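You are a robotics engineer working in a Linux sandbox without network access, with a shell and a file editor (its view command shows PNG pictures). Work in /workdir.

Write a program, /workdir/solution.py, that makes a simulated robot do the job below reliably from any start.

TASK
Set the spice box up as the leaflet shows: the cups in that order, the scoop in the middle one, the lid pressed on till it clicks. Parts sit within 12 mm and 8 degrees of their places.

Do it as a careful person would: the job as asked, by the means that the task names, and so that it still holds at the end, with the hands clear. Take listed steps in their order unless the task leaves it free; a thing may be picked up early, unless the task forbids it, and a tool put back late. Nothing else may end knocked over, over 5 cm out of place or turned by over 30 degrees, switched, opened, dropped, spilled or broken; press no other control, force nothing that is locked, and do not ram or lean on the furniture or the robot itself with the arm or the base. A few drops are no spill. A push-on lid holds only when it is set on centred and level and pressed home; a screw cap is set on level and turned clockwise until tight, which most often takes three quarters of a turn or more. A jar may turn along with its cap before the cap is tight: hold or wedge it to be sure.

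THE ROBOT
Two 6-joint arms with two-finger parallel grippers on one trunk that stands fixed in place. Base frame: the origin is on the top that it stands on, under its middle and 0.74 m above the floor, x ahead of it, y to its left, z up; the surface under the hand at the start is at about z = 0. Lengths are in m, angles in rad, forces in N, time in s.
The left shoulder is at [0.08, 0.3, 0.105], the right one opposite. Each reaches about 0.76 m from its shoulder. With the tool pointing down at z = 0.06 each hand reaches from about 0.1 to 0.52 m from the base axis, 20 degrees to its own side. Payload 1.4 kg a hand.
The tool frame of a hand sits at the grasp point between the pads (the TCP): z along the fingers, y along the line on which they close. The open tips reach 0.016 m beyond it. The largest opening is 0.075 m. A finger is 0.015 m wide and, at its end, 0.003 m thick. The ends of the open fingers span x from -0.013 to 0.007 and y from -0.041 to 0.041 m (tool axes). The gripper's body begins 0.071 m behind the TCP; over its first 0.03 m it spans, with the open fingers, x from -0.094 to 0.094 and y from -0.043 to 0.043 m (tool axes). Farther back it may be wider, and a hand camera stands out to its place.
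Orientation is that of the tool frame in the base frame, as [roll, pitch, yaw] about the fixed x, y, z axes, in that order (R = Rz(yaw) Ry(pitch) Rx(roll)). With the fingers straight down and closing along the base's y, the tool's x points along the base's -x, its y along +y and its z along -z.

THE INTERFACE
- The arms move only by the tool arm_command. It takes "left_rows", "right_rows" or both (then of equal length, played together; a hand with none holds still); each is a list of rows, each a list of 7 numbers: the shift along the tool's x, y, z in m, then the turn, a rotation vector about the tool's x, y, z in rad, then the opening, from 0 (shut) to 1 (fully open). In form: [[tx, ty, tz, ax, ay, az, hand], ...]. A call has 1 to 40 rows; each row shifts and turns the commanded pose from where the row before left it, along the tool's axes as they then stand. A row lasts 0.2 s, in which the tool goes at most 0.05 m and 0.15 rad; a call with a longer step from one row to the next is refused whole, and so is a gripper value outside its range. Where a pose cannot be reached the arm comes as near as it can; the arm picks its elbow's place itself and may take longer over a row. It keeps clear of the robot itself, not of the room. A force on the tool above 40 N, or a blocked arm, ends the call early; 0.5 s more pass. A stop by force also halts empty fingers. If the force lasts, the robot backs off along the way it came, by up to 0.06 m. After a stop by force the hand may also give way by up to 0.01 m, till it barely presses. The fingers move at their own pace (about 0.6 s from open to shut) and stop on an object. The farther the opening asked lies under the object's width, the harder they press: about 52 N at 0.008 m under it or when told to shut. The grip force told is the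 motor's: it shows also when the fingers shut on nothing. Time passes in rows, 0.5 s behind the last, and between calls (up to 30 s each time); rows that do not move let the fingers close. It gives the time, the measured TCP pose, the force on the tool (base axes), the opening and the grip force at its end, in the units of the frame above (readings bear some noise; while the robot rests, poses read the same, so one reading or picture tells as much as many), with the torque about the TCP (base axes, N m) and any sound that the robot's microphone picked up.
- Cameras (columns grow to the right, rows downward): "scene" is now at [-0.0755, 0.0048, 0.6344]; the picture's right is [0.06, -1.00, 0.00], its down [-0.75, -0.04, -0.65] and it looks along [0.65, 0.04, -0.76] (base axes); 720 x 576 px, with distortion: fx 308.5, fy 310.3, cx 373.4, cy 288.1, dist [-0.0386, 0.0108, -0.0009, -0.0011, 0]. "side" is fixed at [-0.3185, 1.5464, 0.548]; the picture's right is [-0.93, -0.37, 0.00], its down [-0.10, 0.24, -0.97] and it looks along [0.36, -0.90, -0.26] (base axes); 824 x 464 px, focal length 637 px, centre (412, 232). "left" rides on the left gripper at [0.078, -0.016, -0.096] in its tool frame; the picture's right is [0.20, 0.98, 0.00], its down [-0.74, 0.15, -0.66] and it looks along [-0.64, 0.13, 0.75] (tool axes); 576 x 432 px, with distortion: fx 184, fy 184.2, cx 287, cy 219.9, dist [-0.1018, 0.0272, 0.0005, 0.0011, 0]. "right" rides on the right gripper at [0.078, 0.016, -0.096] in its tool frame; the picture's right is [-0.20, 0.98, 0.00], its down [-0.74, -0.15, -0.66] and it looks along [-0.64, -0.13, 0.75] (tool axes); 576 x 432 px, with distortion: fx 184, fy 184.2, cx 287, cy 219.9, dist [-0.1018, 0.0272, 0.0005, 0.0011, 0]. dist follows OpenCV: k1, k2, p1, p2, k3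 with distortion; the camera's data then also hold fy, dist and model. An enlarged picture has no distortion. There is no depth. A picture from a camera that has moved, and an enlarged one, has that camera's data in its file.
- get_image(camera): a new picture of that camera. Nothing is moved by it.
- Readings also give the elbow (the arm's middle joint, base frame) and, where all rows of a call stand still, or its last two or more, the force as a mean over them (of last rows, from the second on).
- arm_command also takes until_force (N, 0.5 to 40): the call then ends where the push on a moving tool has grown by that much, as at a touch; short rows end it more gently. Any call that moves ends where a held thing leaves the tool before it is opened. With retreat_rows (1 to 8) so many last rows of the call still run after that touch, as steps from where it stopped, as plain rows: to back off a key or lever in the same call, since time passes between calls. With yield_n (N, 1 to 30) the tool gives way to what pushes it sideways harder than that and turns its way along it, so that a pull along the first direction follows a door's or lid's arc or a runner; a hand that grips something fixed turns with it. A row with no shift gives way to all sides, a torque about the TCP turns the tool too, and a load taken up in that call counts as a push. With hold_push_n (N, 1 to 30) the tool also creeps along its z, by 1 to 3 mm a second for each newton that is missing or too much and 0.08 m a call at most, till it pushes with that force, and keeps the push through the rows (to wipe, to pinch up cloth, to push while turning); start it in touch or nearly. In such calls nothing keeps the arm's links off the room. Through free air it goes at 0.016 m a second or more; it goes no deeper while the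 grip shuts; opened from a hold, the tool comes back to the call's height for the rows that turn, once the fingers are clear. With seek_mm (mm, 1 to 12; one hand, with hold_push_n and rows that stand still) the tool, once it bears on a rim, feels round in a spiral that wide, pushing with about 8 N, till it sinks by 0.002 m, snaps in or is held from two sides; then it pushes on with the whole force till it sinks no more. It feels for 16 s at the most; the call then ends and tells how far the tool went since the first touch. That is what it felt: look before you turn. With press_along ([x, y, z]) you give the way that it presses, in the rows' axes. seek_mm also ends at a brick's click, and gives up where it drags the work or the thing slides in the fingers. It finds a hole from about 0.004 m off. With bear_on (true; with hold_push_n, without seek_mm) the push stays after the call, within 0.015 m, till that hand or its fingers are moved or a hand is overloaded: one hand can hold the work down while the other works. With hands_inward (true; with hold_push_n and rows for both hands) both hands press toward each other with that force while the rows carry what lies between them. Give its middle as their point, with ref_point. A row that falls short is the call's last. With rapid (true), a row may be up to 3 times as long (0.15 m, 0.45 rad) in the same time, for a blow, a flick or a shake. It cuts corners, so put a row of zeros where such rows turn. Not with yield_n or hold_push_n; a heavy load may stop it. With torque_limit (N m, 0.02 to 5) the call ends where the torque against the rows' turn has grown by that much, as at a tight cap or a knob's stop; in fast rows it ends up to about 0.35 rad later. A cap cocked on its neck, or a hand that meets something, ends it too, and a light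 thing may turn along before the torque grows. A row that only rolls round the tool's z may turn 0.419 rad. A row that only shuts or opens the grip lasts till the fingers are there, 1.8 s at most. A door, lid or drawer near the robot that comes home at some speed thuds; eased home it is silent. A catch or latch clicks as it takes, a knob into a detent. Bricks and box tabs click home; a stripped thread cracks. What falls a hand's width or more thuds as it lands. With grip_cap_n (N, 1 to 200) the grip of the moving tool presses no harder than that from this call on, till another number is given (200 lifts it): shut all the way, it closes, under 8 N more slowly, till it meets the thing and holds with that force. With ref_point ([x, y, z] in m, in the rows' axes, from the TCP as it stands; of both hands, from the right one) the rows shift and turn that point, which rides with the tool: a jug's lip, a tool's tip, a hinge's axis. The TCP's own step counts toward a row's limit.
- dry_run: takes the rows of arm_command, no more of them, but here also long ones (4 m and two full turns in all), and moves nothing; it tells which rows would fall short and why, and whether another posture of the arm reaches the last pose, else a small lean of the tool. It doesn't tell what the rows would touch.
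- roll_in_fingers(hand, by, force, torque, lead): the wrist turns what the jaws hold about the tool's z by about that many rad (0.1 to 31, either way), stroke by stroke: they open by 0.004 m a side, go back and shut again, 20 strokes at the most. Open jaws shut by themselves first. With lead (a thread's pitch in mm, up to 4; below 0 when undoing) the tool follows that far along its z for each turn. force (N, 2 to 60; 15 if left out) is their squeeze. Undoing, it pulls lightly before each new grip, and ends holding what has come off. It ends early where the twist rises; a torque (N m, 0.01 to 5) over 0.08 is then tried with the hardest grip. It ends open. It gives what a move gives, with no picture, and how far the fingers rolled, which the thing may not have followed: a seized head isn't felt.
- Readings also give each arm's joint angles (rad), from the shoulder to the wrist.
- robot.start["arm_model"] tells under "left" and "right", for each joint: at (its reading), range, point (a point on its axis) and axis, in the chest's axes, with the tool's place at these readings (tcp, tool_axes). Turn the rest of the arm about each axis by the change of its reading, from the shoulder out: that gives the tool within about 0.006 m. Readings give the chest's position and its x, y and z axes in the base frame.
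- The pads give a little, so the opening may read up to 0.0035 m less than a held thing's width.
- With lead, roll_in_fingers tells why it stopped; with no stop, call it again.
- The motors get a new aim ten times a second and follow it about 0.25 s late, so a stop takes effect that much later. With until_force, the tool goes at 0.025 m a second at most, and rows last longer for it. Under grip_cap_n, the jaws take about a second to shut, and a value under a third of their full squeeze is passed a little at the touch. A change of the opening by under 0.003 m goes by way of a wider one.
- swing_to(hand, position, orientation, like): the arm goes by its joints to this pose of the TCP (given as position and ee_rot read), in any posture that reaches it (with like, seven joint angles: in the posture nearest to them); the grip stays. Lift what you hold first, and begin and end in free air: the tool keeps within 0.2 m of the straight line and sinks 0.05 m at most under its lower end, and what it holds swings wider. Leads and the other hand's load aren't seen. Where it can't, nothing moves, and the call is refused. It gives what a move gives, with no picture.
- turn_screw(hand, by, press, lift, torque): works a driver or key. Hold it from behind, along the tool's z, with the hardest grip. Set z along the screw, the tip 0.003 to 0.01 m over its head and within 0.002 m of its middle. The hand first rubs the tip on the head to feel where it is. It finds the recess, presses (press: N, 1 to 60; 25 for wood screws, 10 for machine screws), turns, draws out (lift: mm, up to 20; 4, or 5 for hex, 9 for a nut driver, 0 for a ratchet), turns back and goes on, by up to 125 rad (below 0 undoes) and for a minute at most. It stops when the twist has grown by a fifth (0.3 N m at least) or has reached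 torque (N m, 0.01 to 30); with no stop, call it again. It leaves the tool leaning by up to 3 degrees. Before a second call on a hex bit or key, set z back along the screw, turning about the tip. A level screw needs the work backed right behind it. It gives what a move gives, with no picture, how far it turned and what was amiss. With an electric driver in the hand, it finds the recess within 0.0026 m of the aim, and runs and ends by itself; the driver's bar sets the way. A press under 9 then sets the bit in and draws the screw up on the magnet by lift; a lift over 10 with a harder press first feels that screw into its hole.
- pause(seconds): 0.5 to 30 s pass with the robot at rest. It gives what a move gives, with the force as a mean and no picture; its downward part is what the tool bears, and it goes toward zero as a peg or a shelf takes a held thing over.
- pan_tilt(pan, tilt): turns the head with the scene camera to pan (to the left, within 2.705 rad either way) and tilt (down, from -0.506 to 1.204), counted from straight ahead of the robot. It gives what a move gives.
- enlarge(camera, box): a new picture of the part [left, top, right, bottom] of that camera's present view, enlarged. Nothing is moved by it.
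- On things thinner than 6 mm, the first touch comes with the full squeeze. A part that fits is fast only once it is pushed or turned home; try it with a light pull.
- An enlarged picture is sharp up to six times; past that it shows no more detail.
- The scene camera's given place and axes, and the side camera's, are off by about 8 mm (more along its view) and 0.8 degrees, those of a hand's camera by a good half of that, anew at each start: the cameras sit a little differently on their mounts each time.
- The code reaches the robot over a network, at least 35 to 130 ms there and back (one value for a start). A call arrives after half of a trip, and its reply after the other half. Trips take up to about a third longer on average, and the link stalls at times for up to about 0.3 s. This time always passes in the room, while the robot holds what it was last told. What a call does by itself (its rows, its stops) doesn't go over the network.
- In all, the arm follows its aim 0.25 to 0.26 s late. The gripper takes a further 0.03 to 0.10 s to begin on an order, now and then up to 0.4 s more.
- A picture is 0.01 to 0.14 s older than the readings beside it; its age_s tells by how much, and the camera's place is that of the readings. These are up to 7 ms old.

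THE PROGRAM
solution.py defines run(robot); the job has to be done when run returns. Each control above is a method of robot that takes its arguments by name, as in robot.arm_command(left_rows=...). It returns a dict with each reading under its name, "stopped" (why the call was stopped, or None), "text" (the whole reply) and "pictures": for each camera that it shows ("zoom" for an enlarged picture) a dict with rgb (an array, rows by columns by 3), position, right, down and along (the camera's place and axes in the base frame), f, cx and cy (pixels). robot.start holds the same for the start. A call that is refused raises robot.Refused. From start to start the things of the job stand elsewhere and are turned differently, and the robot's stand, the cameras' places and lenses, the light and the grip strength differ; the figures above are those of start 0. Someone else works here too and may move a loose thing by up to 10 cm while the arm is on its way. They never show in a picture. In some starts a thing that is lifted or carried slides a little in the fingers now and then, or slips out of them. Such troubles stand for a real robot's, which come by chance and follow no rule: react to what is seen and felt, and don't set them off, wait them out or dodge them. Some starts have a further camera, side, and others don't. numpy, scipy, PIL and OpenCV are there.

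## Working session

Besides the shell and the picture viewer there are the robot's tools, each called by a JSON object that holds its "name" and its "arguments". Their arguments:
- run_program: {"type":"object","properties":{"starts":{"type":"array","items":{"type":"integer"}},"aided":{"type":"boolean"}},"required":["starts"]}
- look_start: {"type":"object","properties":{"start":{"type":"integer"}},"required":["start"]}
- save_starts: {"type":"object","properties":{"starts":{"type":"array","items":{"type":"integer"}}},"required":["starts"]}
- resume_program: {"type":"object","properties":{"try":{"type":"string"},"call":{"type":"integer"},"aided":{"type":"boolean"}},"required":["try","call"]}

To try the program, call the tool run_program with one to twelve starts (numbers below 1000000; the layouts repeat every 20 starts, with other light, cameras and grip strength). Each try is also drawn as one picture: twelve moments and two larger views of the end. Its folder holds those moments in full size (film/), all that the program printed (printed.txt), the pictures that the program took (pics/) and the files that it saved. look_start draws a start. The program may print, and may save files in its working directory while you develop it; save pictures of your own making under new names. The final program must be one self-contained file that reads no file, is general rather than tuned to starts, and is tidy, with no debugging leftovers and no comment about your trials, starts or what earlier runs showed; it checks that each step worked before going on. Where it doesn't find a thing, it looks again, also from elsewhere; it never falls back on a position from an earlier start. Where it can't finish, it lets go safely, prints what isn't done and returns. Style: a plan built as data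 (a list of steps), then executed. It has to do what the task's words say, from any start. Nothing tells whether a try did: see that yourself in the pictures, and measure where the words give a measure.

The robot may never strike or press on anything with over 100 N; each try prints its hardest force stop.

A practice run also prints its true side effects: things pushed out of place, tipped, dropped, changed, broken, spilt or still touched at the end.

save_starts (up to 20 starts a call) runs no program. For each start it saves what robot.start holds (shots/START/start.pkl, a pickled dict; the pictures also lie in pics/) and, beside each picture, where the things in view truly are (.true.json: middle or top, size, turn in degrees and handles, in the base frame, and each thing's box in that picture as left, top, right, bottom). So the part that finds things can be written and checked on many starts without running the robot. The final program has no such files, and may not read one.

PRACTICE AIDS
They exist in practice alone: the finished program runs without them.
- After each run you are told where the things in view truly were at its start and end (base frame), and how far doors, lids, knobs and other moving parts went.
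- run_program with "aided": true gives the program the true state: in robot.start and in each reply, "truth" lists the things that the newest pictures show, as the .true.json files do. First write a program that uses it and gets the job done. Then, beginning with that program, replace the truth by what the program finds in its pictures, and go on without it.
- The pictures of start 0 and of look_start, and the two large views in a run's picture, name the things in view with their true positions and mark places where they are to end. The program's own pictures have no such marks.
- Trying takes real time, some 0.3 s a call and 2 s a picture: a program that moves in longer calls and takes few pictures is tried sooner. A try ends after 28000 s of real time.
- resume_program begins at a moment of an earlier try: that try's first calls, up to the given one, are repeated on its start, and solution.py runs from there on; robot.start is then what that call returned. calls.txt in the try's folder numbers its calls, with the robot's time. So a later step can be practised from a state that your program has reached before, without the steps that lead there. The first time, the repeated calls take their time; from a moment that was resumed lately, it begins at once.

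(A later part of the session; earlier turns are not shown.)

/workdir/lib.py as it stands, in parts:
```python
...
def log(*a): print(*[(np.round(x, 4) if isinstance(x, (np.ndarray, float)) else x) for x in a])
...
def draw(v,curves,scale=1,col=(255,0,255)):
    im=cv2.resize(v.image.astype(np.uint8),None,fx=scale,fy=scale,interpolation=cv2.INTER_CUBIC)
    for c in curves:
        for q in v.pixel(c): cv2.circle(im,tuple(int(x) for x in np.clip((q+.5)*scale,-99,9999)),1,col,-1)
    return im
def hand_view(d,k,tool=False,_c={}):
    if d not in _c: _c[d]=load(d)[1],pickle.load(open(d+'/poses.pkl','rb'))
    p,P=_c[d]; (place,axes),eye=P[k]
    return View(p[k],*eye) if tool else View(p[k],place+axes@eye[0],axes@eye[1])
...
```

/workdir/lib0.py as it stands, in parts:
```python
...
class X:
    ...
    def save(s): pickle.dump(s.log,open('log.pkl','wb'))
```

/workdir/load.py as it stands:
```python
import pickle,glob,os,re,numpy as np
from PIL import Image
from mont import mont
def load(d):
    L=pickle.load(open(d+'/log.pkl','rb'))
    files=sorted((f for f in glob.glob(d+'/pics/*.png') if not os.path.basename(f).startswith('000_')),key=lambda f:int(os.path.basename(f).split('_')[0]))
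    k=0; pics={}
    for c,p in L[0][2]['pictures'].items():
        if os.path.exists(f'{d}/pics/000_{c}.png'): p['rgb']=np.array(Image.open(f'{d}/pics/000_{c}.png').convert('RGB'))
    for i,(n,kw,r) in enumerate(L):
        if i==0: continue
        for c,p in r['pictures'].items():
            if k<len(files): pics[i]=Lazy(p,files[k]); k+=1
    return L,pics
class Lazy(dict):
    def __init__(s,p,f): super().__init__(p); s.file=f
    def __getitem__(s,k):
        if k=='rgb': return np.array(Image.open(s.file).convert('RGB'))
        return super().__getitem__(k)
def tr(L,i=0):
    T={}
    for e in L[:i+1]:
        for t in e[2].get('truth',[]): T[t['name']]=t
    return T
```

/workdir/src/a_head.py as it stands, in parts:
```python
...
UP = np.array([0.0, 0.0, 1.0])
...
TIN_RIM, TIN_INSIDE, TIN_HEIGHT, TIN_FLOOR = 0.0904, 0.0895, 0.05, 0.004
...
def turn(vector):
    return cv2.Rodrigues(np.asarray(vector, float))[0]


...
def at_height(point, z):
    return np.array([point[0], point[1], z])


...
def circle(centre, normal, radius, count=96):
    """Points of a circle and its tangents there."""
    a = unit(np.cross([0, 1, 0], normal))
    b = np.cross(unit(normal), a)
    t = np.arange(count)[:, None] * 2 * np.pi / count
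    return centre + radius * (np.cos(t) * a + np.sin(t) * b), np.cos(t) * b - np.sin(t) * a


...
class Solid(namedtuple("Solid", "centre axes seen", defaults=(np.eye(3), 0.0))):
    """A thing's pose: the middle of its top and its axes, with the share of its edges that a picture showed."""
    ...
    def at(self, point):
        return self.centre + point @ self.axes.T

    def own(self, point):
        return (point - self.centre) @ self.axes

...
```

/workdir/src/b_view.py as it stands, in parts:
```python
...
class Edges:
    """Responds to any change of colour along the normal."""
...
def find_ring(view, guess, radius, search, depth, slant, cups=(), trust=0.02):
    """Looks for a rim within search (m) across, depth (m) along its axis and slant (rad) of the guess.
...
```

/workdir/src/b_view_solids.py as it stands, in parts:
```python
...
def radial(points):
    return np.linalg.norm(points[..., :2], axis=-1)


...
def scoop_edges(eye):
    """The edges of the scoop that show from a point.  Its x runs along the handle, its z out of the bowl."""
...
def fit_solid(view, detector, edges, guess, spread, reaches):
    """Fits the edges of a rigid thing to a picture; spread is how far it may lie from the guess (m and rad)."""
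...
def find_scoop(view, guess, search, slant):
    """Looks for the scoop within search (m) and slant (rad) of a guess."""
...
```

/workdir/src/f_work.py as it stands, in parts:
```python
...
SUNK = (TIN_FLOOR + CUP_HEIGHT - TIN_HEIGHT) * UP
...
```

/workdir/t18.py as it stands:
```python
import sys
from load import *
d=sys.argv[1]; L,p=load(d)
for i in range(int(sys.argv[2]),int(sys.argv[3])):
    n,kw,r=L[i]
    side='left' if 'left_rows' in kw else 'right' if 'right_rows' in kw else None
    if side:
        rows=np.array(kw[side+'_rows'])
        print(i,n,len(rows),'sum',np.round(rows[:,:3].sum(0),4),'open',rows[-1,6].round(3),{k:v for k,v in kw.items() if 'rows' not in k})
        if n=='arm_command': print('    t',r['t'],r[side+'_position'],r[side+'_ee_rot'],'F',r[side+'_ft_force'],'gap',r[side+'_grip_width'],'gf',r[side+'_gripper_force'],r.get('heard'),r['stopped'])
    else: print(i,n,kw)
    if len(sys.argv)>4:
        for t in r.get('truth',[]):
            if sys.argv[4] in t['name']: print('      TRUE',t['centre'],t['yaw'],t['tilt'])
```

```bash
cd /workdir; cut -c1-200 runs/029_start40/log.txt | head -70
```

```text
[6 4s] calibrate left [  1.41  -0.2   -1.65  -0.98 -15.69  -6.12] 0.942
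[10 6s] calibrate right [  1.75   3.28  -0.81 -10.33 -14.09   2.22] 0.827
[23 25s]   survey cups [1.   1.   1.   0.99 1.   0.97 0.74 0.67] [0.2  0.06 0.08 0.07 0.08 0.06 0.07]
[24 25s]   survey lid 0.81442386 0.8120226 [ 0.37 -0.28  0.04]
[24 25s]   survey tin [0.75 0.31 0.24]
[24 25s] SURVEY turm [-6  8  2] chil [-4  8 -2] coco [-6  9 -2] must [-6  7 -2] pink [-9  9  2] card [-9  6  2] cumi [-5  9 -2] lid [-3  4 -1] tin [-6  6  0] seated [] spots 15
[24 25s] TAKE turmeric left cost 0.4 tilt 25 yaw -10 Grip(cost=0, point=(0, 0, 0), depth=0.012, facing=None, slide=0.004, width=0.055, opening=0.072)
[27 46s]   sight tin 0.76 [  6.48 -17.61 -38.3 ] [-1.32  2.95] 0.034
[28 46s]   sight tin 0.708 [-0.33  0.09  0.18] [-0.17  0.06] 0.301
[30 53s]   sight turmeric 0.896 [ 4.09 10.19 17.55] [ 0.13 -0.98] z 61.5 true [-2 18 20]
[32 55s]   sight turmeric 0.885 [-2.67  0.74 -0.07] [ 0.31 -0.26] z 46.9 true [-6 15  5]
[35 59s]   down turmeric short -0.434 [ 0.7   0.54 -0.43]
[37 61s]     held turmeric 0.885 gap 55.0 [ 3.85  0.12 -1.13] [-0.23  0.33  0.  ] true [-8 16  4]
[38 64s] DELIVER turmeric cost 0.0 yaw -50
[40 68s]   sight tin 0.271 [17.64 14.14  0.45] [ 1.83 -5.07] 0.479
[40 68s] TROUBLE the hand's camera does not find the tin where it was
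[51 72s]   survey cups [1.   0.96 0.97] [0.07 0.5  0.11 0.5  0.09 0.5 ]
[52 72s]   survey lid 0.8141604 0.8113964 [ 0.37 -0.28  0.04]
[52 72s]   survey tin [0.8  0.27 0.25]
[64 90s]   survey cups [1.   0.92 0.96] [0.08 0.5  0.17 0.5  0.14 0.5 ]
[74 110s]   survey cups [1.   1.   1.   0.98] [0.11 0.5  0.07 0.5  0.08 0.08]
[85 119s]   survey cups [1.   0.93 0.75] [0.08 0.22 0.5  0.5  0.12 0.5 ]
[94 124s]   survey cups [1.   0.96 0.77] [0.06 0.26 0.5  0.5  0.1  0.5 ]
[94 124s] SURVEY chil [28  7 -2] must [ 30 -14  -8] t0/16 card [-9  6  2] lid [-4  5 -1] tin [-5 13  0] cumi [26  8 -2] coco [-7  5 -2] seated [] spots 14
[94 124s] DELIVER turmeric cost 0.0 yaw -50
[96 130s]   sight tin 0.438 [ -8.64 -19.7  -11.29] [-0.09  0.91] 0.001
[96 130s] TROUBLE the hand's camera does not find the tin where it was
[108 137s]   survey cups [1.   0.97 0.67 0.66] [0.07 0.24 0.5  0.5  0.1  0.5 ]
[109 137s]   survey lid 0.81441534 0.81199646 [ 0.37 -0.29  0.04]
[109 137s]   survey tin [0.78 0.28 0.1 ]
[120 155s]   survey cups [1.   0.97 0.67] [0.08 0.28 0.5  0.5  0.12 0.5 ]
[130 174s]   survey cups [1. 1. 1. 1.] [0.1  0.5  0.08 0.5  0.07 0.09]
[141 182s]   survey cups [1.   0.94 0.77] [0.07 0.21 0.5  0.5  0.12 0.5 ]
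[152 187s]   survey cups [1.   0.98 0.75] [0.05 0.23 0.5  0.5  0.09 0.5 ]
[152 187s] SURVEY chil [-8 10 -2] coco [ 313 -313   -2] card [-9  6  2] lid [-3  4 -1] tin [-6  5  0] must [-3  3 -7] t0/13 cumi [-5 10 -2] seated [] spots 15
[152 187s] DELIVER turmeric cost 0.0 yaw -50
[154 194s]   sight tin 0.427 [-9.29 -6.23 -5.6 ] [-0.94 -0.81] -0.007
[154 194s] TROUBLE the hand's camera does not find the tin where it was
[165 201s]   survey cups [1.   0.97 0.68] [0.07 0.26 0.5  0.5  0.09 0.5 ]
[166 201s]   survey lid 0.8167834 0.81117785 [ 0.37 -0.29  0.04]
[166 201s]   survey tin [0.77 0.3  0.1 ]
[177 220s]   survey cups [1.   0.97 0.74] [0.07 0.24 0.5  0.5  0.11 0.5 ]
[187 240s]   survey cups [1. 1. 1. 1.] [0.09 0.5  0.07 0.5  0.07 0.08]
[198 248s]   survey cups [1.   0.93 0.75] [0.07 0.22 0.5  0.5  0.13 0.5 ]
[209 252s]   survey cups [1.   0.93 0.76] [0.06 0.23 0.5  0.5  0.12 0.5 ]
[209 252s] SURVEY chil [-3  8 -2] coco [-5  9 -2] card [-9  6  2] lid [-3  4 -1] tin [-6  5  0] must [-2 -1 -7] t0/14 cumi [-6 10 -2] seated [] spots 15
[209 252s] DELIVER turmeric cost 0.0 yaw -50
[211 259s]   sight tin 0.49 [ -7.93 -10.33 -10.36] [-0.46  0.34] 0.001
[212 259s]     held turmeric 0.24 gap 54.8 [-11.99   8.91  11.07] [ 0.7  11.65 -0.  ] true [ 13 -24  16] t13/79
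[214 263s]     held turmeric 0.365 gap 54.8 [ 25.45  -1.2  -13.99] [ 6.83 -4.83  0.  ] true [-28   4   5] t8/81
[215 263s]     track 0.25 [8.52 1.3  4.82] [ 0.04 -0.24] 0.923
[215 263s] TROUBLE the tin is no longer under the hand
[228 272s]   survey cups [1.   0.96 0.69 0.64] [0.07 0.25 0.5  0.5  0.1  0.5 ]
[229 272s]   survey lid 0.8128073 0.8115047 [ 0.37 -0.29  0.04]
[229 272s]   survey tin [0.77 0.29 0.09]
[241 290s]   survey cups [1.   0.93 0.69] [0.08 0.27 0.5  0.5  0.14 0.5 ]
[251 310s]   survey cups [1. 1. 1. 1.] [0.1  0.5  0.07 0.5  0.07 0.08]
[262 318s]   survey cups [1.   0.96 0.79] [0.07 0.19 0.5  0.5  0.1  0.5 ]
[273 323s]   survey cups [1.   0.96 0.75] [0.06 0.22 0.5  0.5  0.09 0.5 ]
[273 323s] SURVEY chil [-5  8 -2] coco [ 317 -313   -2] card [-8  6  2] lid [-3  3 -1] tin [-6  5  0] must [-3  1 -6] t0/11 cumi [-5  9 -2] seated [] spots 16
[273 323s] DELIVER turmeric cost 0.0 yaw -50
[275 330s]   sight tin 0.344 [-12.98  -1.05   7.01] [ 1.1  -1.82] 0.018
[275 330s] TROUBLE the hand's camera does not find the tin where it was
[288 336s]   survey cups [1.   0.93 0.74 0.68 0.67] [0.09 0.22 0.31 0.5  0.11 0.5 ]
[289 336s]   survey lid 0.8173136 0.8140351 [ 0.38 -0.29  0.04]
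[289 336s]   survey tin [0.76 0.76 0.09]
[300 354s]   survey cups [1.   0.93 0.74 0.68] [0.1  0.23 0.34 0.5  0.13 0.5 ]
[310 374s]   survey cups [1. 1. 1. 1.] [0.09 0.5  0.08 0.5  0.07 0.06]
[321 382s]   survey cups [1.   0.95 0.82] [0.06 0.17 0.5  0.5  0.11 0.5 ]
[332 386s]   survey cups [1.   0.96 0.7  0.66] [0.07 0.27 0.29 0.5  0.09 0.5 ]
```

View /workdir/runs/029_start40/film.png

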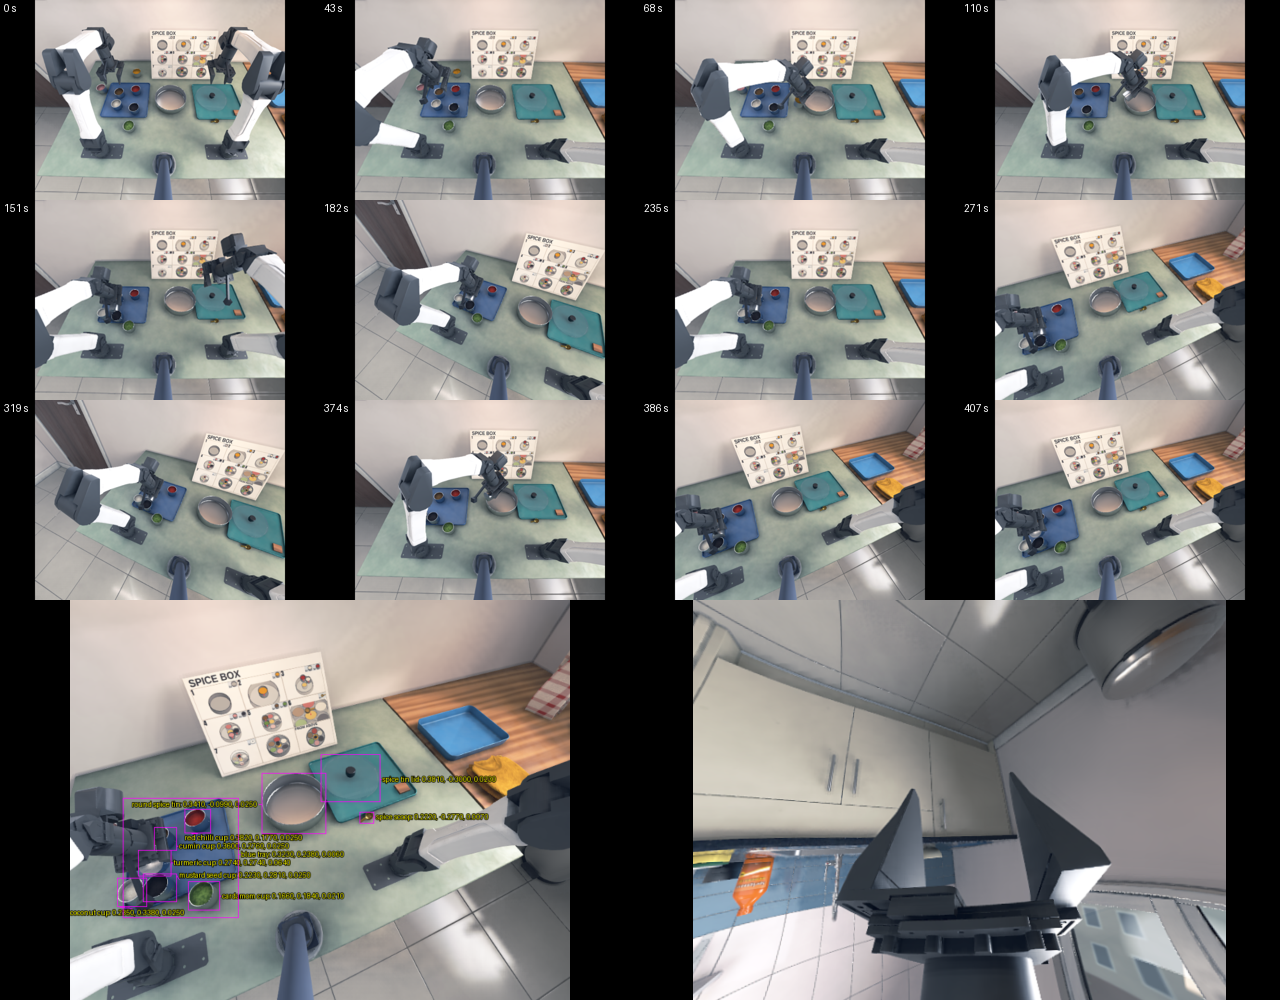

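```bash
cd /workdir && cat > t39.py <<'E'
from lib import *
import sys
d=sys.argv[1]; L,p=load(d); ims=[]
for k in map(int,sys.argv[2:]):
    v=hand_view(d,k); T=tr(L,k); t=np.array(T['round spice tin']['centre']); print(k,t,v.place)
    ims.append(draw(v,[circle(t+.025*UP,UP,TIN_RIM)[0]]))
while len(ims)%3: ims.append(ims[0]*0)
Image.fromarray(np.vstack([np.hstack(ims[i:i+3]) for i in range(0,len(ims),3)])).save('/tmp/a.png')
E
python t39.py runs/029_start40 27 28 40 96 154 211; python t18.py runs/029_start40 24 42 2>&1 | cut -c1-220 | head -30
```

```text
27 [ 0.354 -0.034  0.025] [0.218  0.0952 0.2061]
28 [ 0.354 -0.034  0.025] [0.2155 0.0949 0.2446]
40 [ 0.345 -0.081  0.025] [0.2205 0.0939 0.1755]
96 [ 0.344 -0.089  0.025] [0.213  0.0509 0.1738]
154 [ 0.344 -0.089  0.025] [0.211  0.0426 0.1734]
211 [ 0.344 -0.089  0.025] [0.2117 0.0435 0.1737]
24 enlarge {'camera': 'scene', 'box': [467, 238, 554, 307]}
25 arm_command 40 sum [ 0.177  -0.8446 -0.0731] open 0.96 {}
    t 42.9 [0.3277, 0.2333, 0.1549] [-3.14, 0.44, 2.902] F [-0.9, 0.2, -0.9] gap 0.0716 gf 0.1 None None
26 arm_command 13 sum [-0.0721 -0.1987  0.0396] open 0.96 {}
    t 46.1 [0.3007, 0.0233, 0.1506] [-3.142, 0.426, 2.292] F [-0.1, -0.6, 0.1] gap 0.0716 gf 0.0 None None
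27 enlarge {'camera': 'left', 'box': [131, 0, 440, 231]}
28 enlarge {'camera': 'left', 'box': [177, 53, 381, 206]}
29 arm_command 18 sum [-0.115   0.2364  0.1079] open 0.96 {}
    t 52.7 [0.5716, 0.1889, 0.1066] [-3.116, 0.494, 2.965] F [-3.2, 0.5, -1.1] gap 0.0716 gf 0.0 None None
30 enlarge {'camera': 'left', 'box': [202, 51, 381, 185]}
31 arm_command 8 sum [0.0087 0.0095 0.0267] open 0.96 {}
    t 55.0 [0.5754, 0.1958, 0.0772] [-3.115, 0.481, 2.946] F [-1.6, 1.2, -1.3] gap 0.0716 gf 0.0 None None
32 enlarge {'camera': 'left', 'box': [227, 128, 352, 222]}
33 arm_command 1 sum [0. 0. 0.] open 0.96 {}
    t 55.9 [0.5754, 0.1958, 0.0773] [-3.115, 0.481, 2.946] F [-0.3, -0.7, -0.9] gap 0.0716 gf 0.0 None None
34 arm_command 6 sum [0.009  0.0015 0.023 ] open 0.96 {'until_force': 12}
    t 58.0 [0.5789, 0.196, 0.0551] [-3.136, 0.491, 2.945] F [0.6, -0.3, 1.2] gap 0.0716 gf 0.0 None None
35 arm_command 4 sum [0.0016 0.0003 0.0018] open 0.96 {'until_force': 12}
    t 59.4 [0.579, 0.1969, 0.0523] [-3.135, 0.485, 2.95] F [-4.3, 0.3, -0.3] gap 0.0716 gf 0.1 None None
36 arm_command 1 sum [0. 0. 0.] open 0.0 {'grip_cap_n': 10}
    t 61.2 [0.5797, 0.1966, 0.0521] [-3.135, 0.487, 2.948] F [3.9, 0.0, 3.2] gap 0.055 gf 6.8 None None
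37 enlarge {'camera': 'left', 'box': [225, 160, 345, 250]}
38 arm_command 8 sum [-0.0322 -0.0003 -0.0618] open 0.0 {}
    t 63.5 [0.5783, 0.1965, 0.1208] [-3.134, 0.485, 2.946] F [-5.4, 0.5, -2.4] gap 0.055 gf 6.9 None None
39 arm_command 18 sum [ 0.1505 -0.2482 -0.0364] open 0.0 {}
    t 67.7 [0.312, 0.0186, 0.0853] [-3.135, 0.457, 2.25] F [-0.7, 2.6, -2.1] gap 0.0548 gf 9.9 None None
40 enlarge {'camera': 'left', 'box': [167, 70, 390, 238]}
41 arm_command 16 sum [ 0.163   0.2194 -0.0478] open 0.0 {}
    t 72.1 [0.2934, 0.2761, 0.0585] [-3.133, 0.488, 3.113] F [1.0, -1.0, 4.3] gap 0.0547 gf 9.6 None None
```

View /tmp/a.png

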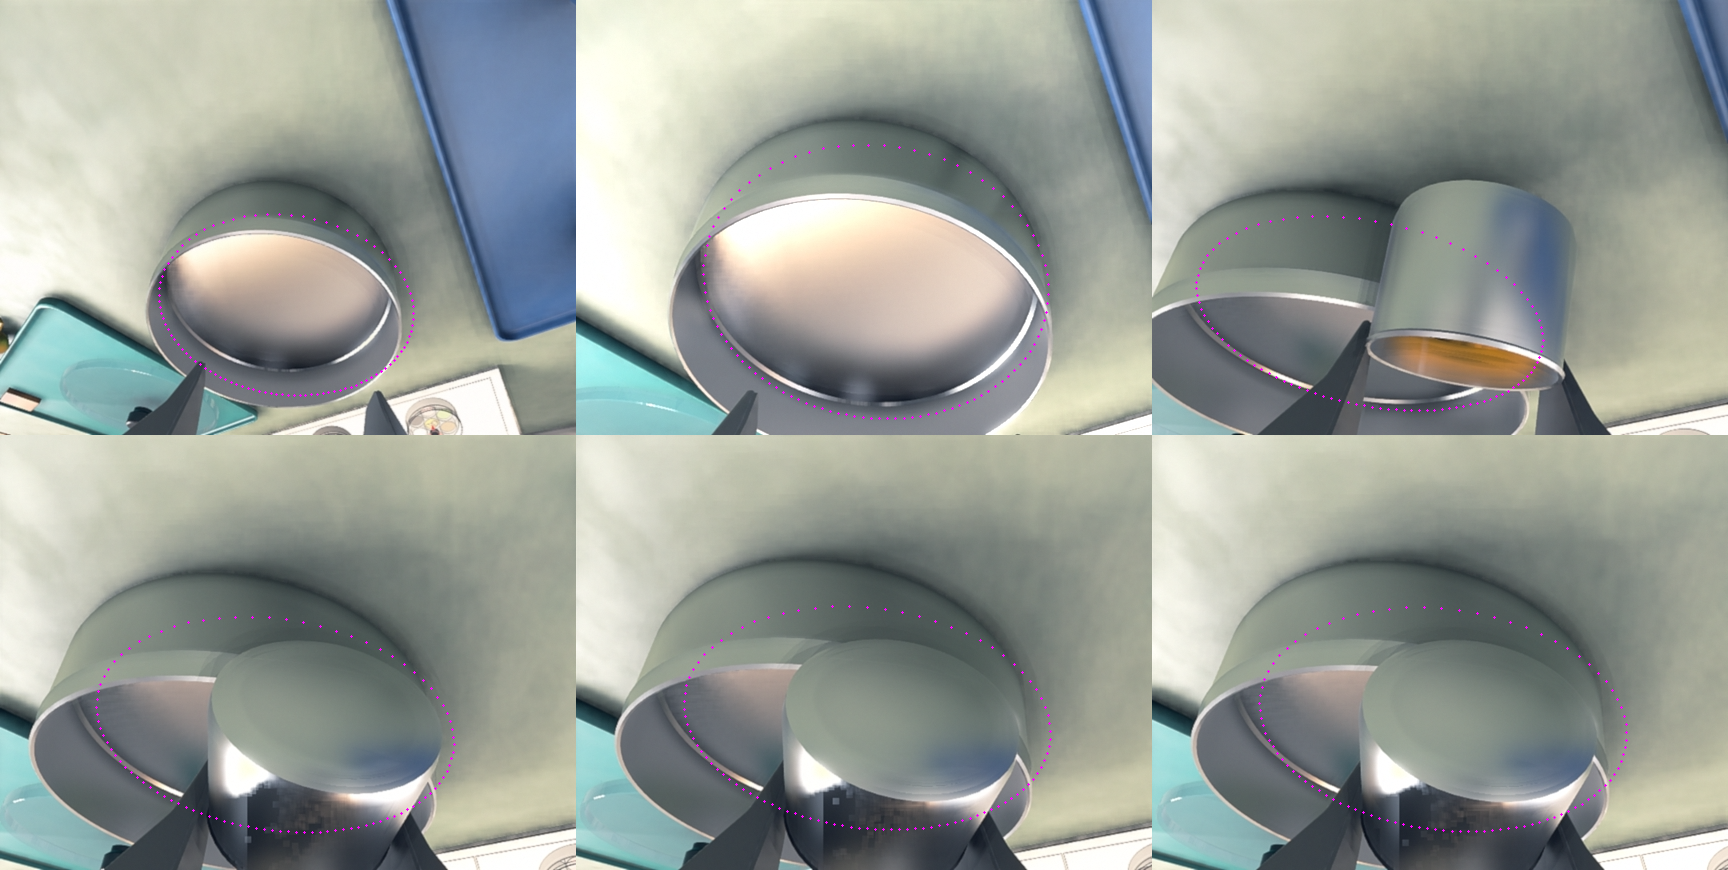

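```bash
cd /workdir && for d in runs/02[2489]_*; do awk -v d=$d '/sight tin/{ if (prev !~ /sight tin/) {first=$0} else print d, first, "||", $5,$6,$7,$8,$9 } {prev=$0}' $d/log.txt; done | cut -c6-150; grep -h "sight tin" runs/02[2489]_*/log.txt | awk '{print $5}' | sort -n | awk '{a[NR]=$1} END{print NR, a[1],a[5],a[10],a[20],a[int(NR/2)]}'
```

```text
022_start1 [26 34s]   sight tin 0.812 [ 12.6  -26.29   7.83] [1.67 2.56] -0.037 || 0.875 [ 0.03 -0.12 -0.41]
022_start1 [456 560s]   sight tin 3.417 [ 13.83 -26.13  -0.38] [1.72 1.5 ] -4.075 || 3.24 [ 0.27 0.48 -1.21]
022_start10 [26 66s]   sight tin 0.708 [ 1.43  4.9  -3.35] [ 0.45 -1.8 ] 0.007 || 0.688 [-0.12 -0.01 0.09] [0.08
022_start11 [25 35s]   sight tin 0.75 [-17.71  -3.94   3.81] [1.17 0.77] -0.008 || 0.75 [ 0.23 -0.23 -0.1
022_start11 [54 91s]   sight tin 1.115 [-16.2   -1.48   1.43] [0.4  1.48] 0.023 || 0.99 [-0.1 -1.51 -0.26] [-0.17
022_start13 [26 57s]   sight tin 0.896 [-6.21 -6.54  9.78] [0.79 2.3 ] -0.016 || 0.896 [-0.09 -0.06 0.04] [-0.01
022_start13 [54 114s]   sight tin 1.021 [1.66 9.09 8.13] [-1.75 -1.96] -0.765 || 1.406 [0.04 0.07 0.03] [-0.03
022_start18 [26 34s]   sight tin 0.792 [1.5  6.57 2.02] [1.6  0.81] -0.011 || 0.802 [ 0.16 -0.12 -0.07]
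022_start18 [129 168s]   sight tin 1.927 [ 4.3  14.16  2.97] [-0.16 -1.04] -0.205 || 1.792 [0.29 0.55 0.27] [-0.36
022_start7 [28 36s]   sight tin 0.833 [ 1.74 19.51 15.29] [-2.8  -2.15] -0.053 || 0.802 [ 0. -0.11 -0.06]
022_start7 [57 90s]   sight tin 1.344 [-1.88 12.61 -7.75] [ 2.33 -2.29] -0.23 || 1.375 [ 0.15 0.05 -0.1
024_start0 [28 46s]   sight tin 0.781 [9.68 4.33 9.43] [-0.92  2.24] 0.018 || 0.812 [-0.02 -0.09 0.14] [0.02
024_start0 [147 249s]   sight tin 2.01 [ 7.79 -0.83 -6.37] [2.97 1.2 ] -1.651 || 1.979 [ 0.42 0.27 -0.11]
024_start10 [28 58s]   sight tin 0.708 [ 1.03  4.65 -1.97] [ 0.43 -1.75] 0.007 || 0.729 [-0.01 -0.13 -0.07] [0.09
024_start10 [51 116s]   sight tin 0.646 [ -4.77  -5.7  -11.23] [3.43 0.4 ] 0.195 || 0.688 [-0.38 0.08 0.07] [0.17
024_start13 [33 63s]   sight tin 0.896 [-6.06 -6.27 10.29] [0.79 2.33] -0.016 || 0.917 [ 0.03 -0.11 0.08]
024_start13 [63 129s]   sight tin 1.062 [1.38 9.21 7.95] [-1.69 -2.03] -0.256 || 1.385 [ 0.03 -0.01 0.17]
024_start18 [27 44s]   sight tin 0.781 [0.48 5.52 2.23] [1.49 0.93] -0.012 || 0.844 [ 0.11 -0.01 0.05]
024_start18 [144 221s]   sight tin 2.031 [ 3.81 13.54  5.23] [-0.04 -0.66] -0.559 || 1.958 [ 0.01 -0.17 0.67]
028_start12 [82 111s]   sight tin 0.792 [-11.49  13.04   4.37] [-0.12 -0.43] -0.0 || 0.781 [-0.1 -0.06 -0.1 ]
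028_start12 [120 183s]   sight tin 1.146 [-1.13 17.87 -4.31] [ 0.97 -3.58] -0.905 || 1.104 [-0.2 0.45 0.25] [
028_start14 [27 49s]   sight tin 0.823 [ 2.61 -3.55 10.19] [-2.32  1.54] 0.031 || 0.833 [-0.04 0.07 -0.02] [-0.04
028_start14 [93 164s]   sight tin 1.562 [11.36 17.    4.78] [-2.2   0.11] 2.344 || 1.542 [-0.15 -0.06 -0.05] [0.23
028_start15 [27 42s]   sight tin 0.927 [  4.3  -12.63  -2.12] [1.06 1.24] -0.012 || 0.927 [0.03 0.06 0.01] [-0.05
028_start15 [89 140s]   sight tin 1.646 [  5.03 -11.89   6.98] [-1.77 -0.04] 0.384 || 1.583 [ 0.54 0.3 -0.51]
028_start16 [434 123s]   sight tin 0.875 [  3.06 -17.75  16.94] [-2.94  3.32] 0.086 || 0.948 [-0.02 -0.04 0.15] [0.02
028_start16 [1011 314s]   sight tin 0.979 [-3.1  -6.56 -6.11] [1.68 0.84] -0.328 || 1.406 [ 0. -0.09 -0.47]
028_start17 [70 106s]   sight tin 0.708 [-17.34   0.67   5.16] [-1.16  0.67] 0.007 || 0.802 [-0.05 -0.06 -0.22] [-0.04
028_start17 [164 281s]   sight tin 1.469 [-15.27   4.71   3.78] [-0.24 -0.35] 5.477 || 2.052 [-0.03 0.09 0.06] [-0.13
028_start19 [28 61s]   sight tin 0.875 [-0.01 14.45 10.64] [-2.74 -1.73] -0.041 || 0.865 [-0.04 -0.09 -0.09] [0.02
028_start19 [181 330s]   sight tin 2.656 [2.76 5.86 1.03] [ 0.49 -0.07] 5.869 || 2.531 [-0.06 0.05 -0.16] [-0.01
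028_start20 [28 46s]   sight tin 0.844 [ 16.94 -14.93   9.7 ] [-0.79  2.22] 0.015 || 0.854 [0.06 0.08 0.01] [0.08
028_start20 [127 219s]   sight tin 1.854 [ 13.71 -11.96  -7.62] [2.78 1.31] -5.21 || 1.615 [-0.11 0.05 0.35] [-0.21
028_start3 [27 44s]   sight tin 0.865 [-0.98 -4.97  6.92] [-2.4  -0.28] -0.006 || 0.844 [-0.05 0.08 0.08] [-0.02
028_start3 [54 103s]   sight tin 1.302 [-11.71 -12.61   3.11] [2.78 3.01] -0.169 || 1.24 [ 0.11 0.01 -0.13]
029_start22 [28 41s]   sight tin 0.833 [16.83 -8.39  0.47] [1.21 0.49] -0.005 || 0.865 [ 0.05 -0.23 -0.03]
029_start22 [339 537s]   sight tin 3.615 [15.4  10.69  6.47] [ 0.52 -1.44] 0.928 || 3.542 [-0.17 -0.08 -0.46] [-0.22
029_start24 [32 46s]   sight tin 0.583 [-6.4  -4.15  4.66] [-1.11 -0.11] -0.001 || 0.625 [ 0.53 0.08 -0.55]
029_start24 [61 122s]   sight tin 0.885 [ 1.04 -9.64  0.7 ] [-0.66 -0.8 ] -1.114 || 1.052 [-0.24 0.16 0.08] [
029_start25 [29 45s]   sight tin 0.719 [2.81 3.84 7.32] [0.49 3.19] -0.014 || 0.76 [-0. -0.02 -0.03] [-0.03
029_start25 [151 248s]   sight tin 1.896 [ 4.99  5.25 -7.48] [1.57 2.56] -2.139 || 1.885 [-0.05 -0.05 -0.49] [-0.17
029_start26 [29 53s]   sight tin 0.854 [ -7.74 -29.14  19.8 ] [-2.79  5.4 ] 0.132 || 0.844 [-0.3 -0.17 -0.21] [-0.18
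029_start26 [147 257s]   sight tin 1.719 [ -6.22 -11.5   -7.81] [3.17 3.19] -1.703 || 1.865 [ 0.13 -0.09 -0.73]
029_start28 [29 75s]   sight tin 0.656 [ -3.18 -21.62  14.26] [-0.13  1.66] 0.002 || 0.677 [ 0.47 -0.84 -0.54]
029_start28 [51 129s]   sight tin 0.865 [ 1.62 -4.76 -3.6 ] [ 1.38 -0.48] 0.035 || 0.875 [ 0.2 -0.07 -0.03]
029_start29 [27 46s]   sight tin 0.844 [15.66 -6.31  7.08] [-1.46  0.44] 0.006 || 0.823 [-0.11 -0.16 -0.14] [-0.08
029_start29 [200 346s]   sight tin 2.885 [ 8.01  3.69 -0.71] [0.86 0.88] 1.947 || 2.875 [ 0.27 0.2 -0.17]
029_start37 [30 47s]   sight tin 0.729 [ 1.9  -7.4   5.72] [-1.25  0.66] 0.007 || 0.719 [ 0.14 0.01 -0.18]
029_start37 [128 241s]   sight tin 1.656 [2.57 3.53 3.01] [-0.66  0.04] 0.243 || 1.719 [-0.17 0.04 0.05] [-0.05
029_start40 [27 46s]   sight tin 0.76 [  6.48 -17.61 -38.3 ] [-1.32  2.95] 0.034 || 0.708 [-0.33 0.09 0.18] [-0.17
500 0.271 0.438 0.562 0.625 1.323
```

```bash
cd /workdir && cat > t40.py <<'E'
from lib import *
import sys
def body(v,r): return fit_solid(v,Edges(v.image,2.0),tin_edges,r,[.0005]*3+[.003,.003,1e-6],(2,1)).seen
for d in sorted(glob.glob('runs/02[89]_*')):
    lines=open(d+'/log.txt').read().split('\n'); L,p=load(d)
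    for a,b in zip(lines,lines[1:]):
        if 'sight tin' in a and 'sight tin' in b:
            k=int(a[1:].split()[0]); T=tr(L,k); t=np.array(T['round spice tin']['centre'])+.025*UP
            cups=[at_height(np.array(c['centre'])-t,SUNK[2]) for n,c in T.items() if n.endswith(' cup') and radial(np.array(c['centre'])-t)<.08]
            v=hand_view(d,k); out=[]
            for dz in (-.036,-.012,.012,.036):
                r=find_ring(v,Solid(t+dz*UP),TIN_RIM,.05,.012,.13,cups)
                out.append('z%4.0f s%3.0f %.2f %.2f'%((r.centre-t)[2]*1000,np.degrees(r.slant),r.seen,body(v,r)))
            print(d[5:],k,len(cups),' | '.join(out),flush=True)
E
time python t40.py
```

```text
028_start12 82 0 z -54 s  6 0.57 0.58 | z   4 s  0 0.79 0.68 | z   4 s  0 0.79 0.67 | z   4 s  0 0.79 0.67
028_start12 120 1 z  -4 s  3 1.30 0.69 | z  -4 s  3 1.30 0.69 | z  -4 s  3 1.29 0.67 | z   2 s  5 0.56 0.54
028_start14 27 0 z -46 s  2 0.55 0.47 | z  10 s  3 0.82 0.78 | z  10 s  3 0.82 0.77 | z  10 s  3 0.82 0.76
028_start14 93 2 z   6 s  1 1.74 0.70 | z   6 s  1 1.74 0.70 | z   6 s  1 1.72 0.68 | z   6 s  1 1.72 0.67
028_start15 27 0 z -49 s  1 0.65 0.56 | z  -2 s  2 0.93 0.83 | z  -2 s  2 0.93 0.82 | z  -2 s  2 0.93 0.83
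028_start15 89 2 z   7 s  2 1.64 0.70 | z   7 s  2 1.65 0.70 | z   7 s  2 1.65 0.73 | z   7 s  2 1.66 0.70
028_start16 434 0 z -33 s  2 0.49 0.59 | z -31 s  6 0.65 0.55 | z  17 s  4 0.89 0.73 | z  17 s  4 0.91 0.73
028_start16 1011 1 z  -4 s  2 1.30 0.77 | z  -4 s  2 1.31 0.77 | z  -4 s  2 1.32 0.76 | z   7 s  5 0.56 0.55
028_start17 70 0 z -49 s  3 0.53 0.54 | z   5 s  1 0.78 0.64 | z   5 s  1 0.78 0.65 | z   5 s  1 0.78 0.63
028_start17 164 3 z   3 s  1 1.62 0.74 | z   3 s  1 1.61 0.73 | z   3 s  1 1.62 0.73 | z   3 s  1 1.64 0.73
028_start19 28 0 z -43 s  2 0.58 0.54 | z  11 s  3 0.88 0.65 | z  11 s  3 0.89 0.65 | z  20 s  3 0.53 0.48
028_start19 181 5 z   1 s  1 2.70 0.73 | z   1 s  1 2.72 0.68 | z   1 s  1 2.72 0.70 | z   1 s  1 2.74 0.71
028_start20 28 0 z -47 s  4 0.55 0.54 | z  10 s  2 0.82 0.65 | z  10 s  2 0.84 0.58 | z  10 s  2 0.83 0.61
028_start20 127 3 z  -8 s  3 1.92 0.73 | z  -8 s  3 1.91 0.73 | z  -8 s  3 1.90 0.73 | z   5 s  6 0.67 0.30
028_start3 27 0 z -22 s  8 0.49 0.48 | z   7 s  2 0.86 0.77 | z   7 s  2 0.88 0.78 | z   7 s  2 0.88 0.78
028_start3 54 1 z -43 s  5 0.65 0.53 | z   3 s  4 1.26 0.78 | z   3 s  4 1.26 0.78 | z   3 s  4 1.29 0.79
029_start22 28 0 z   1 s  1 0.85 0.65 | z   1 s  1 0.85 0.64 | z   1 s  1 0.85 0.64 | z   8 s  2 0.50 0.47
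029_start22 339 7 z   6 s  1 3.80 0.74 | z   6 s  1 3.81 0.75 | z   6 s  1 3.81 0.74 | z   6 s  1 3.82 0.75
029_start24 32 0 z -23 s 10 0.51 0.48 | z   5 s  1 0.59 0.75 | z   5 s  1 0.59 0.75 | z  19 s  7 0.43 0.50
029_start24 61 1 z   2 s  1 0.96 0.74 | z   2 s  1 0.98 0.75 | z   2 s  1 1.00 0.75 | z   2 s  1 1.01 0.74
029_start25 29 0 z -40 s  3 0.61 0.58 | z   7 s  3 0.72 0.70 | z   7 s  3 0.72 0.70 | z   7 s  3 0.72 0.70
029_start25 151 3 z  -7 s  3 2.00 0.75 | z  -7 s  3 2.01 0.75 | z  -7 s  3 2.03 0.77 | z  -7 s  3 2.03 0.70
029_start26 29 0 z -33 s  1 0.54 0.55 | z -33 s  1 0.53 0.57 | z  20 s  6 0.84 0.77 | z  20 s  6 0.85 0.77
029_start26 147 3 z  -8 s  4 1.94 0.73 | z  -8 s  4 1.95 0.74 | z  -8 s  4 1.93 0.74 | z  -6 s  4 1.24 0.56
029_start28 29 0 z -55 s  5 0.56 0.52 | z  14 s  2 0.69 0.65 | z  14 s  2 0.68 0.66 | z  14 s  2 0.68 0.64
029_start28 51 0 z -50 s  1 0.67 0.61 | z  -3 s  2 0.85 0.74 | z  -3 s  1 0.86 0.79 | z  30 s  8 0.44 0.48
029_start29 27 0 z -52 s  5 0.53 0.54 | z   7 s  2 0.84 0.72 | z   7 s  2 0.84 0.72 | z   7 s  2 0.85 0.73
029_start29 200 5 z  -1 s  1 2.70 0.79 | z  -1 s  1 2.70 0.79 | z  -1 s  1 2.71 0.79 | z  -1 s  1 2.70 0.80
029_start37 30 0 z -42 s  2 0.61 0.59 | z   6 s  1 0.73 0.63 | z   6 s  1 0.73 0.64 | z   6 s  1 0.74 0.64
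029_start37 128 3 z   3 s  0 1.67 0.74 | z   3 s  0 1.68 0.72 | z   3 s  0 1.67 0.74 | z   3 s  0 1.73 0.70
029_start40 27 0 z -47 s  4 0.54 0.59 | z   9 s  2 0.72 0.65 | z   9 s  2 0.72 0.65 | z   9 s  2 0.71 0.65
real	1m36.388s
user	1m40.100s
sys	0m6.346s
```

```bash
cd /workdir && grep -B8 -A22 "passed its limit" runs/029_start29/log.txt | cut -c1-200; grep -A30 "TAKE cardamom" runs/029_start28/log.txt | cut -c1-200 | head -24
```

```text
[257 477s]   SEATED cumin [-1.19 -0.75  0.  ] true [29 50 -4] tilt 0
[268 493s]   survey cups [1.   1.   1.   0.93 0.95 0.91 0.72] [0.17 0.16 0.25 0.13 0.17 0.1  0.09]
[269 493s]   survey lid 0.8148148 0.8139363 [ 0.38 -0.27  0.03]
[269 493s]   survey tin [0.83]
[270 493s]   survey scoop 0.8589113 [ 0.2  -0.23 -0.  ]
[270 493s] SURVEY turm [-11   0   0] chil [-11   0   0] coco [-11   0   0] must [-10   1   0] pink [-11   0   0] card [-10   0   0] cumi [-11   0   0] lid [-14   5  -1] tin [-12   0   0] scoo [-10   5
[299 493s] TAKE scoop right cost 6.2 tilt 14 yaw 286 Grip(cost=0, point=(0.02, 0, 0), depth=0.006, facing=3.141592653589793, slide=0, width=0.0075, opening=0.016)
[302 522s]   sight scoop 0.7561407 [ -0.17 -20.96 -23.75] [-9.69 36.82] z -9.8 true [-10 -16 -22] y111/105
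[303 529s] STOPPED stopped in row 14 (right hand): the force on the tool passed its limit at 47 N (the readings are from after the stop); the commanded pose is now the measured one
[303 529s] TROUBLE the hand is blocked over the scoop
[316 544s]   survey cups [1.   1.   0.99 0.92 0.95 0.92 0.71] [0.17 0.16 0.26 0.13 0.16 0.11 0.09]
[317 544s]   survey lid 0.8148148 0.81118995 [ 0.38 -0.27  0.03]
[317 544s]   survey tin [0.82]
[318 544s]   survey scoop 0.8586099 [ 0.2  -0.23 -0.  ]
[318 544s] SURVEY turm [-11   0   0] chil [-11   0   0] coco [-11   0   0] must [-10   1   0] pink [-11   0   0] card [-10   0   0] cumi [-11   0   0] lid [-14   5  -1] tin [-12   0   0] scoo [-10   5
[362 544s] TAKE scoop right cost 1.5 tilt 14 yaw 106 Grip(cost=0, point=(0.02, 0, 0), depth=0.006, facing=0, slide=0, width=0.0075, opening=0.016)
[365 584s]   sight scoop 0.84747434 [ 0.05 -4.91 -1.21] [-0.49 -0.29] z 12.8 true [-9  0  1] y106/105
[367 590s]   sight scoop 0.91375124 [0.21 2.2  0.11] [-0.08  0.26] z 12.9 true [-9  3  1] y106/105
[369 592s]   sight scoop 0.9244661 [ 0.04 -0.02  0.15] [-0.19  0.  ] z 13.1 true [-9  3  1] y106/105
[371 598s]   down scoop short 0.307 [-1.84 -0.15  0.31]
[373 600s]     held scoop 0.7804128 gap 7.2 [-0.15 -0.29 -0.37] [ 0.21  0.24 -4.36] true [-9  2  1] y101/105
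[374 604s] REST scoop [ 0.18 -0.12  0.01] -30.0 -30.0
[376 612s]     held scoop 0.77803385 gap 7.1 [-0.04 -0.17  0.1 ] [ 0.26 -0.01  0.25] true [-9 -3  2] y-34/-31
[378 618s] STOPPED stopped in row 4 (right hand): the force on the tool changed by as much as was asked; the commanded pose now lies on the row's line, as far along as the tool got
[379 619s] STOPPED stopped in row 2 (right hand): the force on the tool changed by as much as was asked; the commanded pose now lies on the row's line, as far along as the tool got
[379 619s]   touch at -3.195 [0.  1.4 3.2] [-8 -1 -2] y-30/-26 t0/11
[383 635s] TAKE scoop left cost 0.3 tilt 20 yaw -30 Grip(cost=0, point=(0.02, 0, 0), depth=0.006, facing=0, slide=0, width=0.0075, opening=0.016)
[386 650s]   sight scoop 0.9491841 [-3.38  2.51  1.6 ] [0.26 0.07] z 15.6 true [-10   0   4] y-26/-27
[388 655s]   sight scoop 0.873798 [-1.54 -1.43 -0.17] [0.71 0.04] z 15.4 true [-12  -1   3] y-27/-27
[390 661s]   down scoop short 1.361 [-1.03  1.48  1.36]
[392 662s]     held scoop 0.68626076 gap 7.8 [ 0.54  0.54 -1.63] [-0.22  0.28  2.08] true [-12  -2   4] y-24/-26
[262 502s] TAKE cardamom right cost 1.3 tilt 20 yaw 70 Grip(cost=0, point=(0, 0, 0), depth=0.012, facing=None, slide=0.004, width=0.055, opening=0.072)
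[265 519s]   sight cardamom 1.0 [ 3.42  2.63 -0.43] [0.4  0.08] z 43.6 true [ 5 16  2]
[267 521s]   sight cardamom 1.0 [-1.46 -0.04 -0.25] [-0.07  0.17] z 43.5 true [ 3 15  1]
[269 525s]   down cardamom short 0.91 [-0.38 -1.38  0.91]
[271 527s]     held cardamom 0.854 gap 55.5 [ 1.09 -0.33 -1.72] [ 0.69 -0.49 -0.  ] true [ 3 14  2]
[272 529s] DELIVER cardamom cost 0.9 yaw 110
[273 531s] STOPPED stopped in row 9 (right hand): the held thing left the tool; the commanded pose is now the measured one
[273 531s] TROUBLE the right arm was stopped on its way: stopped in row 9 (right hand): the held thing left the tool; the commanded pose is now the measured one
[288 544s]   survey cups [0.99 1.   1.   0.95 0.82 0.76] [0.23 0.07 0.21 0.08 0.21 0.5  0.05]
[289 544s]   survey lid 0.81320375 0.8037332 [ 0.38 -0.53  0.03]
[289 544s]   survey tin [0.91 0.29]
[303 563s]   survey cups [0.99 0.98 0.83 0.69 0.67 0.78] [0.2  0.05 0.2  0.28 0.19 0.5  0.24]
[318 591s]   survey cups [0.99 1.   0.93 0.83 0.76] [0.19 0.03 0.2  0.05 0.16 0.5  0.5 ]
[333 609s]   survey cups [1.   1.   1.   0.93 0.78 0.77] [0.21 0.06 0.21 0.1  0.24 0.5  0.03]
[345 613s]   survey cups [1.   1.   0.95 1.   0.85 0.76] [0.2  0.08 0.22 0.12 0.18 0.5  0.04]
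[345 613s] SURVEY turm [-2 11  0] chil [-5 12  0] coco [-4 12  0] must [-3 11  0] pink [-3 11  0] cumi [ 5 10 -2] lid [-9 16 -1] tin [-4 12  0] seated ['turmeric', 'chilli', 'coconut', 'mustard', 'pin
[357 618s]   survey cups [1.   1.   1.   0.95 0.77 0.78] [0.25 0.07 0.19 0.09 0.24 0.5  0.05]
[358 618s]   survey lid 0.8139196 0.8073662 [ 0.38 -0.53  0.03]
[358 618s]   survey tin [0.9 0.3]
[372 636s]   survey cups [1.   0.96 0.75 0.79 0.65 0.79] [0.21 0.06 0.18 0.25 0.21 0.5  0.23]
[388 664s]   survey cups [1.   1.   0.95 0.81 0.78] [0.18 0.03 0.18 0.05 0.18 0.5  0.5 ]
[402 682s]   survey cups [1.   0.99 1.   0.96 0.78 0.75] [0.2  0.06 0.22 0.11 0.24 0.5  0.02]
[414 687s]   survey cups [1.   1.   1.   0.93 0.83 0.77] [0.24 0.06 0.21 0.11 0.19 0.5  0.05]
[414 687s] SURVEY turm [-3 11  0] chil [-5 12  0] coco [-4 12  0] must [-3 11  0] pink [-3 12  0] cumi [ 5 10 -2] lid [-9 16 -1] tin [-4 12  0] seated ['turmeric', 'chilli', 'coconut', 'mustard', 'pin
```

```bash
cd /workdir && cat > t41.py <<'E'
from lib import *
d='runs/029_start29'; v=hand_view(d,302); ims=[]
g=Solid(np.array([.19,-.221,.014]),turn(np.radians(106)*UP))
for gg,sl in ((g,1.3),(g,.4)):
    f=find_scoop(v,gg,.03,sl); print(f.seen,f.centre,f.normal,np.degrees(f.yaw),v.place)
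    ims.append(draw(v,[f.at(scoop_edges(f.own(v.place))[0])],1.4))
Image.fromarray(np.hstack(ims)).save('/tmp/a.png')
E
python t41.py
```

```text
0.87403744 [ 0.1882 -0.2275  0.0122] [ 0.0129 -0.0077  0.9999] 104.24173330843374 [ 0.1724 -0.1028  0.1929]
0.90256625 [ 0.1882 -0.2273  0.0125] [ 0.0107 -0.0038  0.9999] 104.36983319165536 [ 0.1724 -0.1028  0.1929]
```

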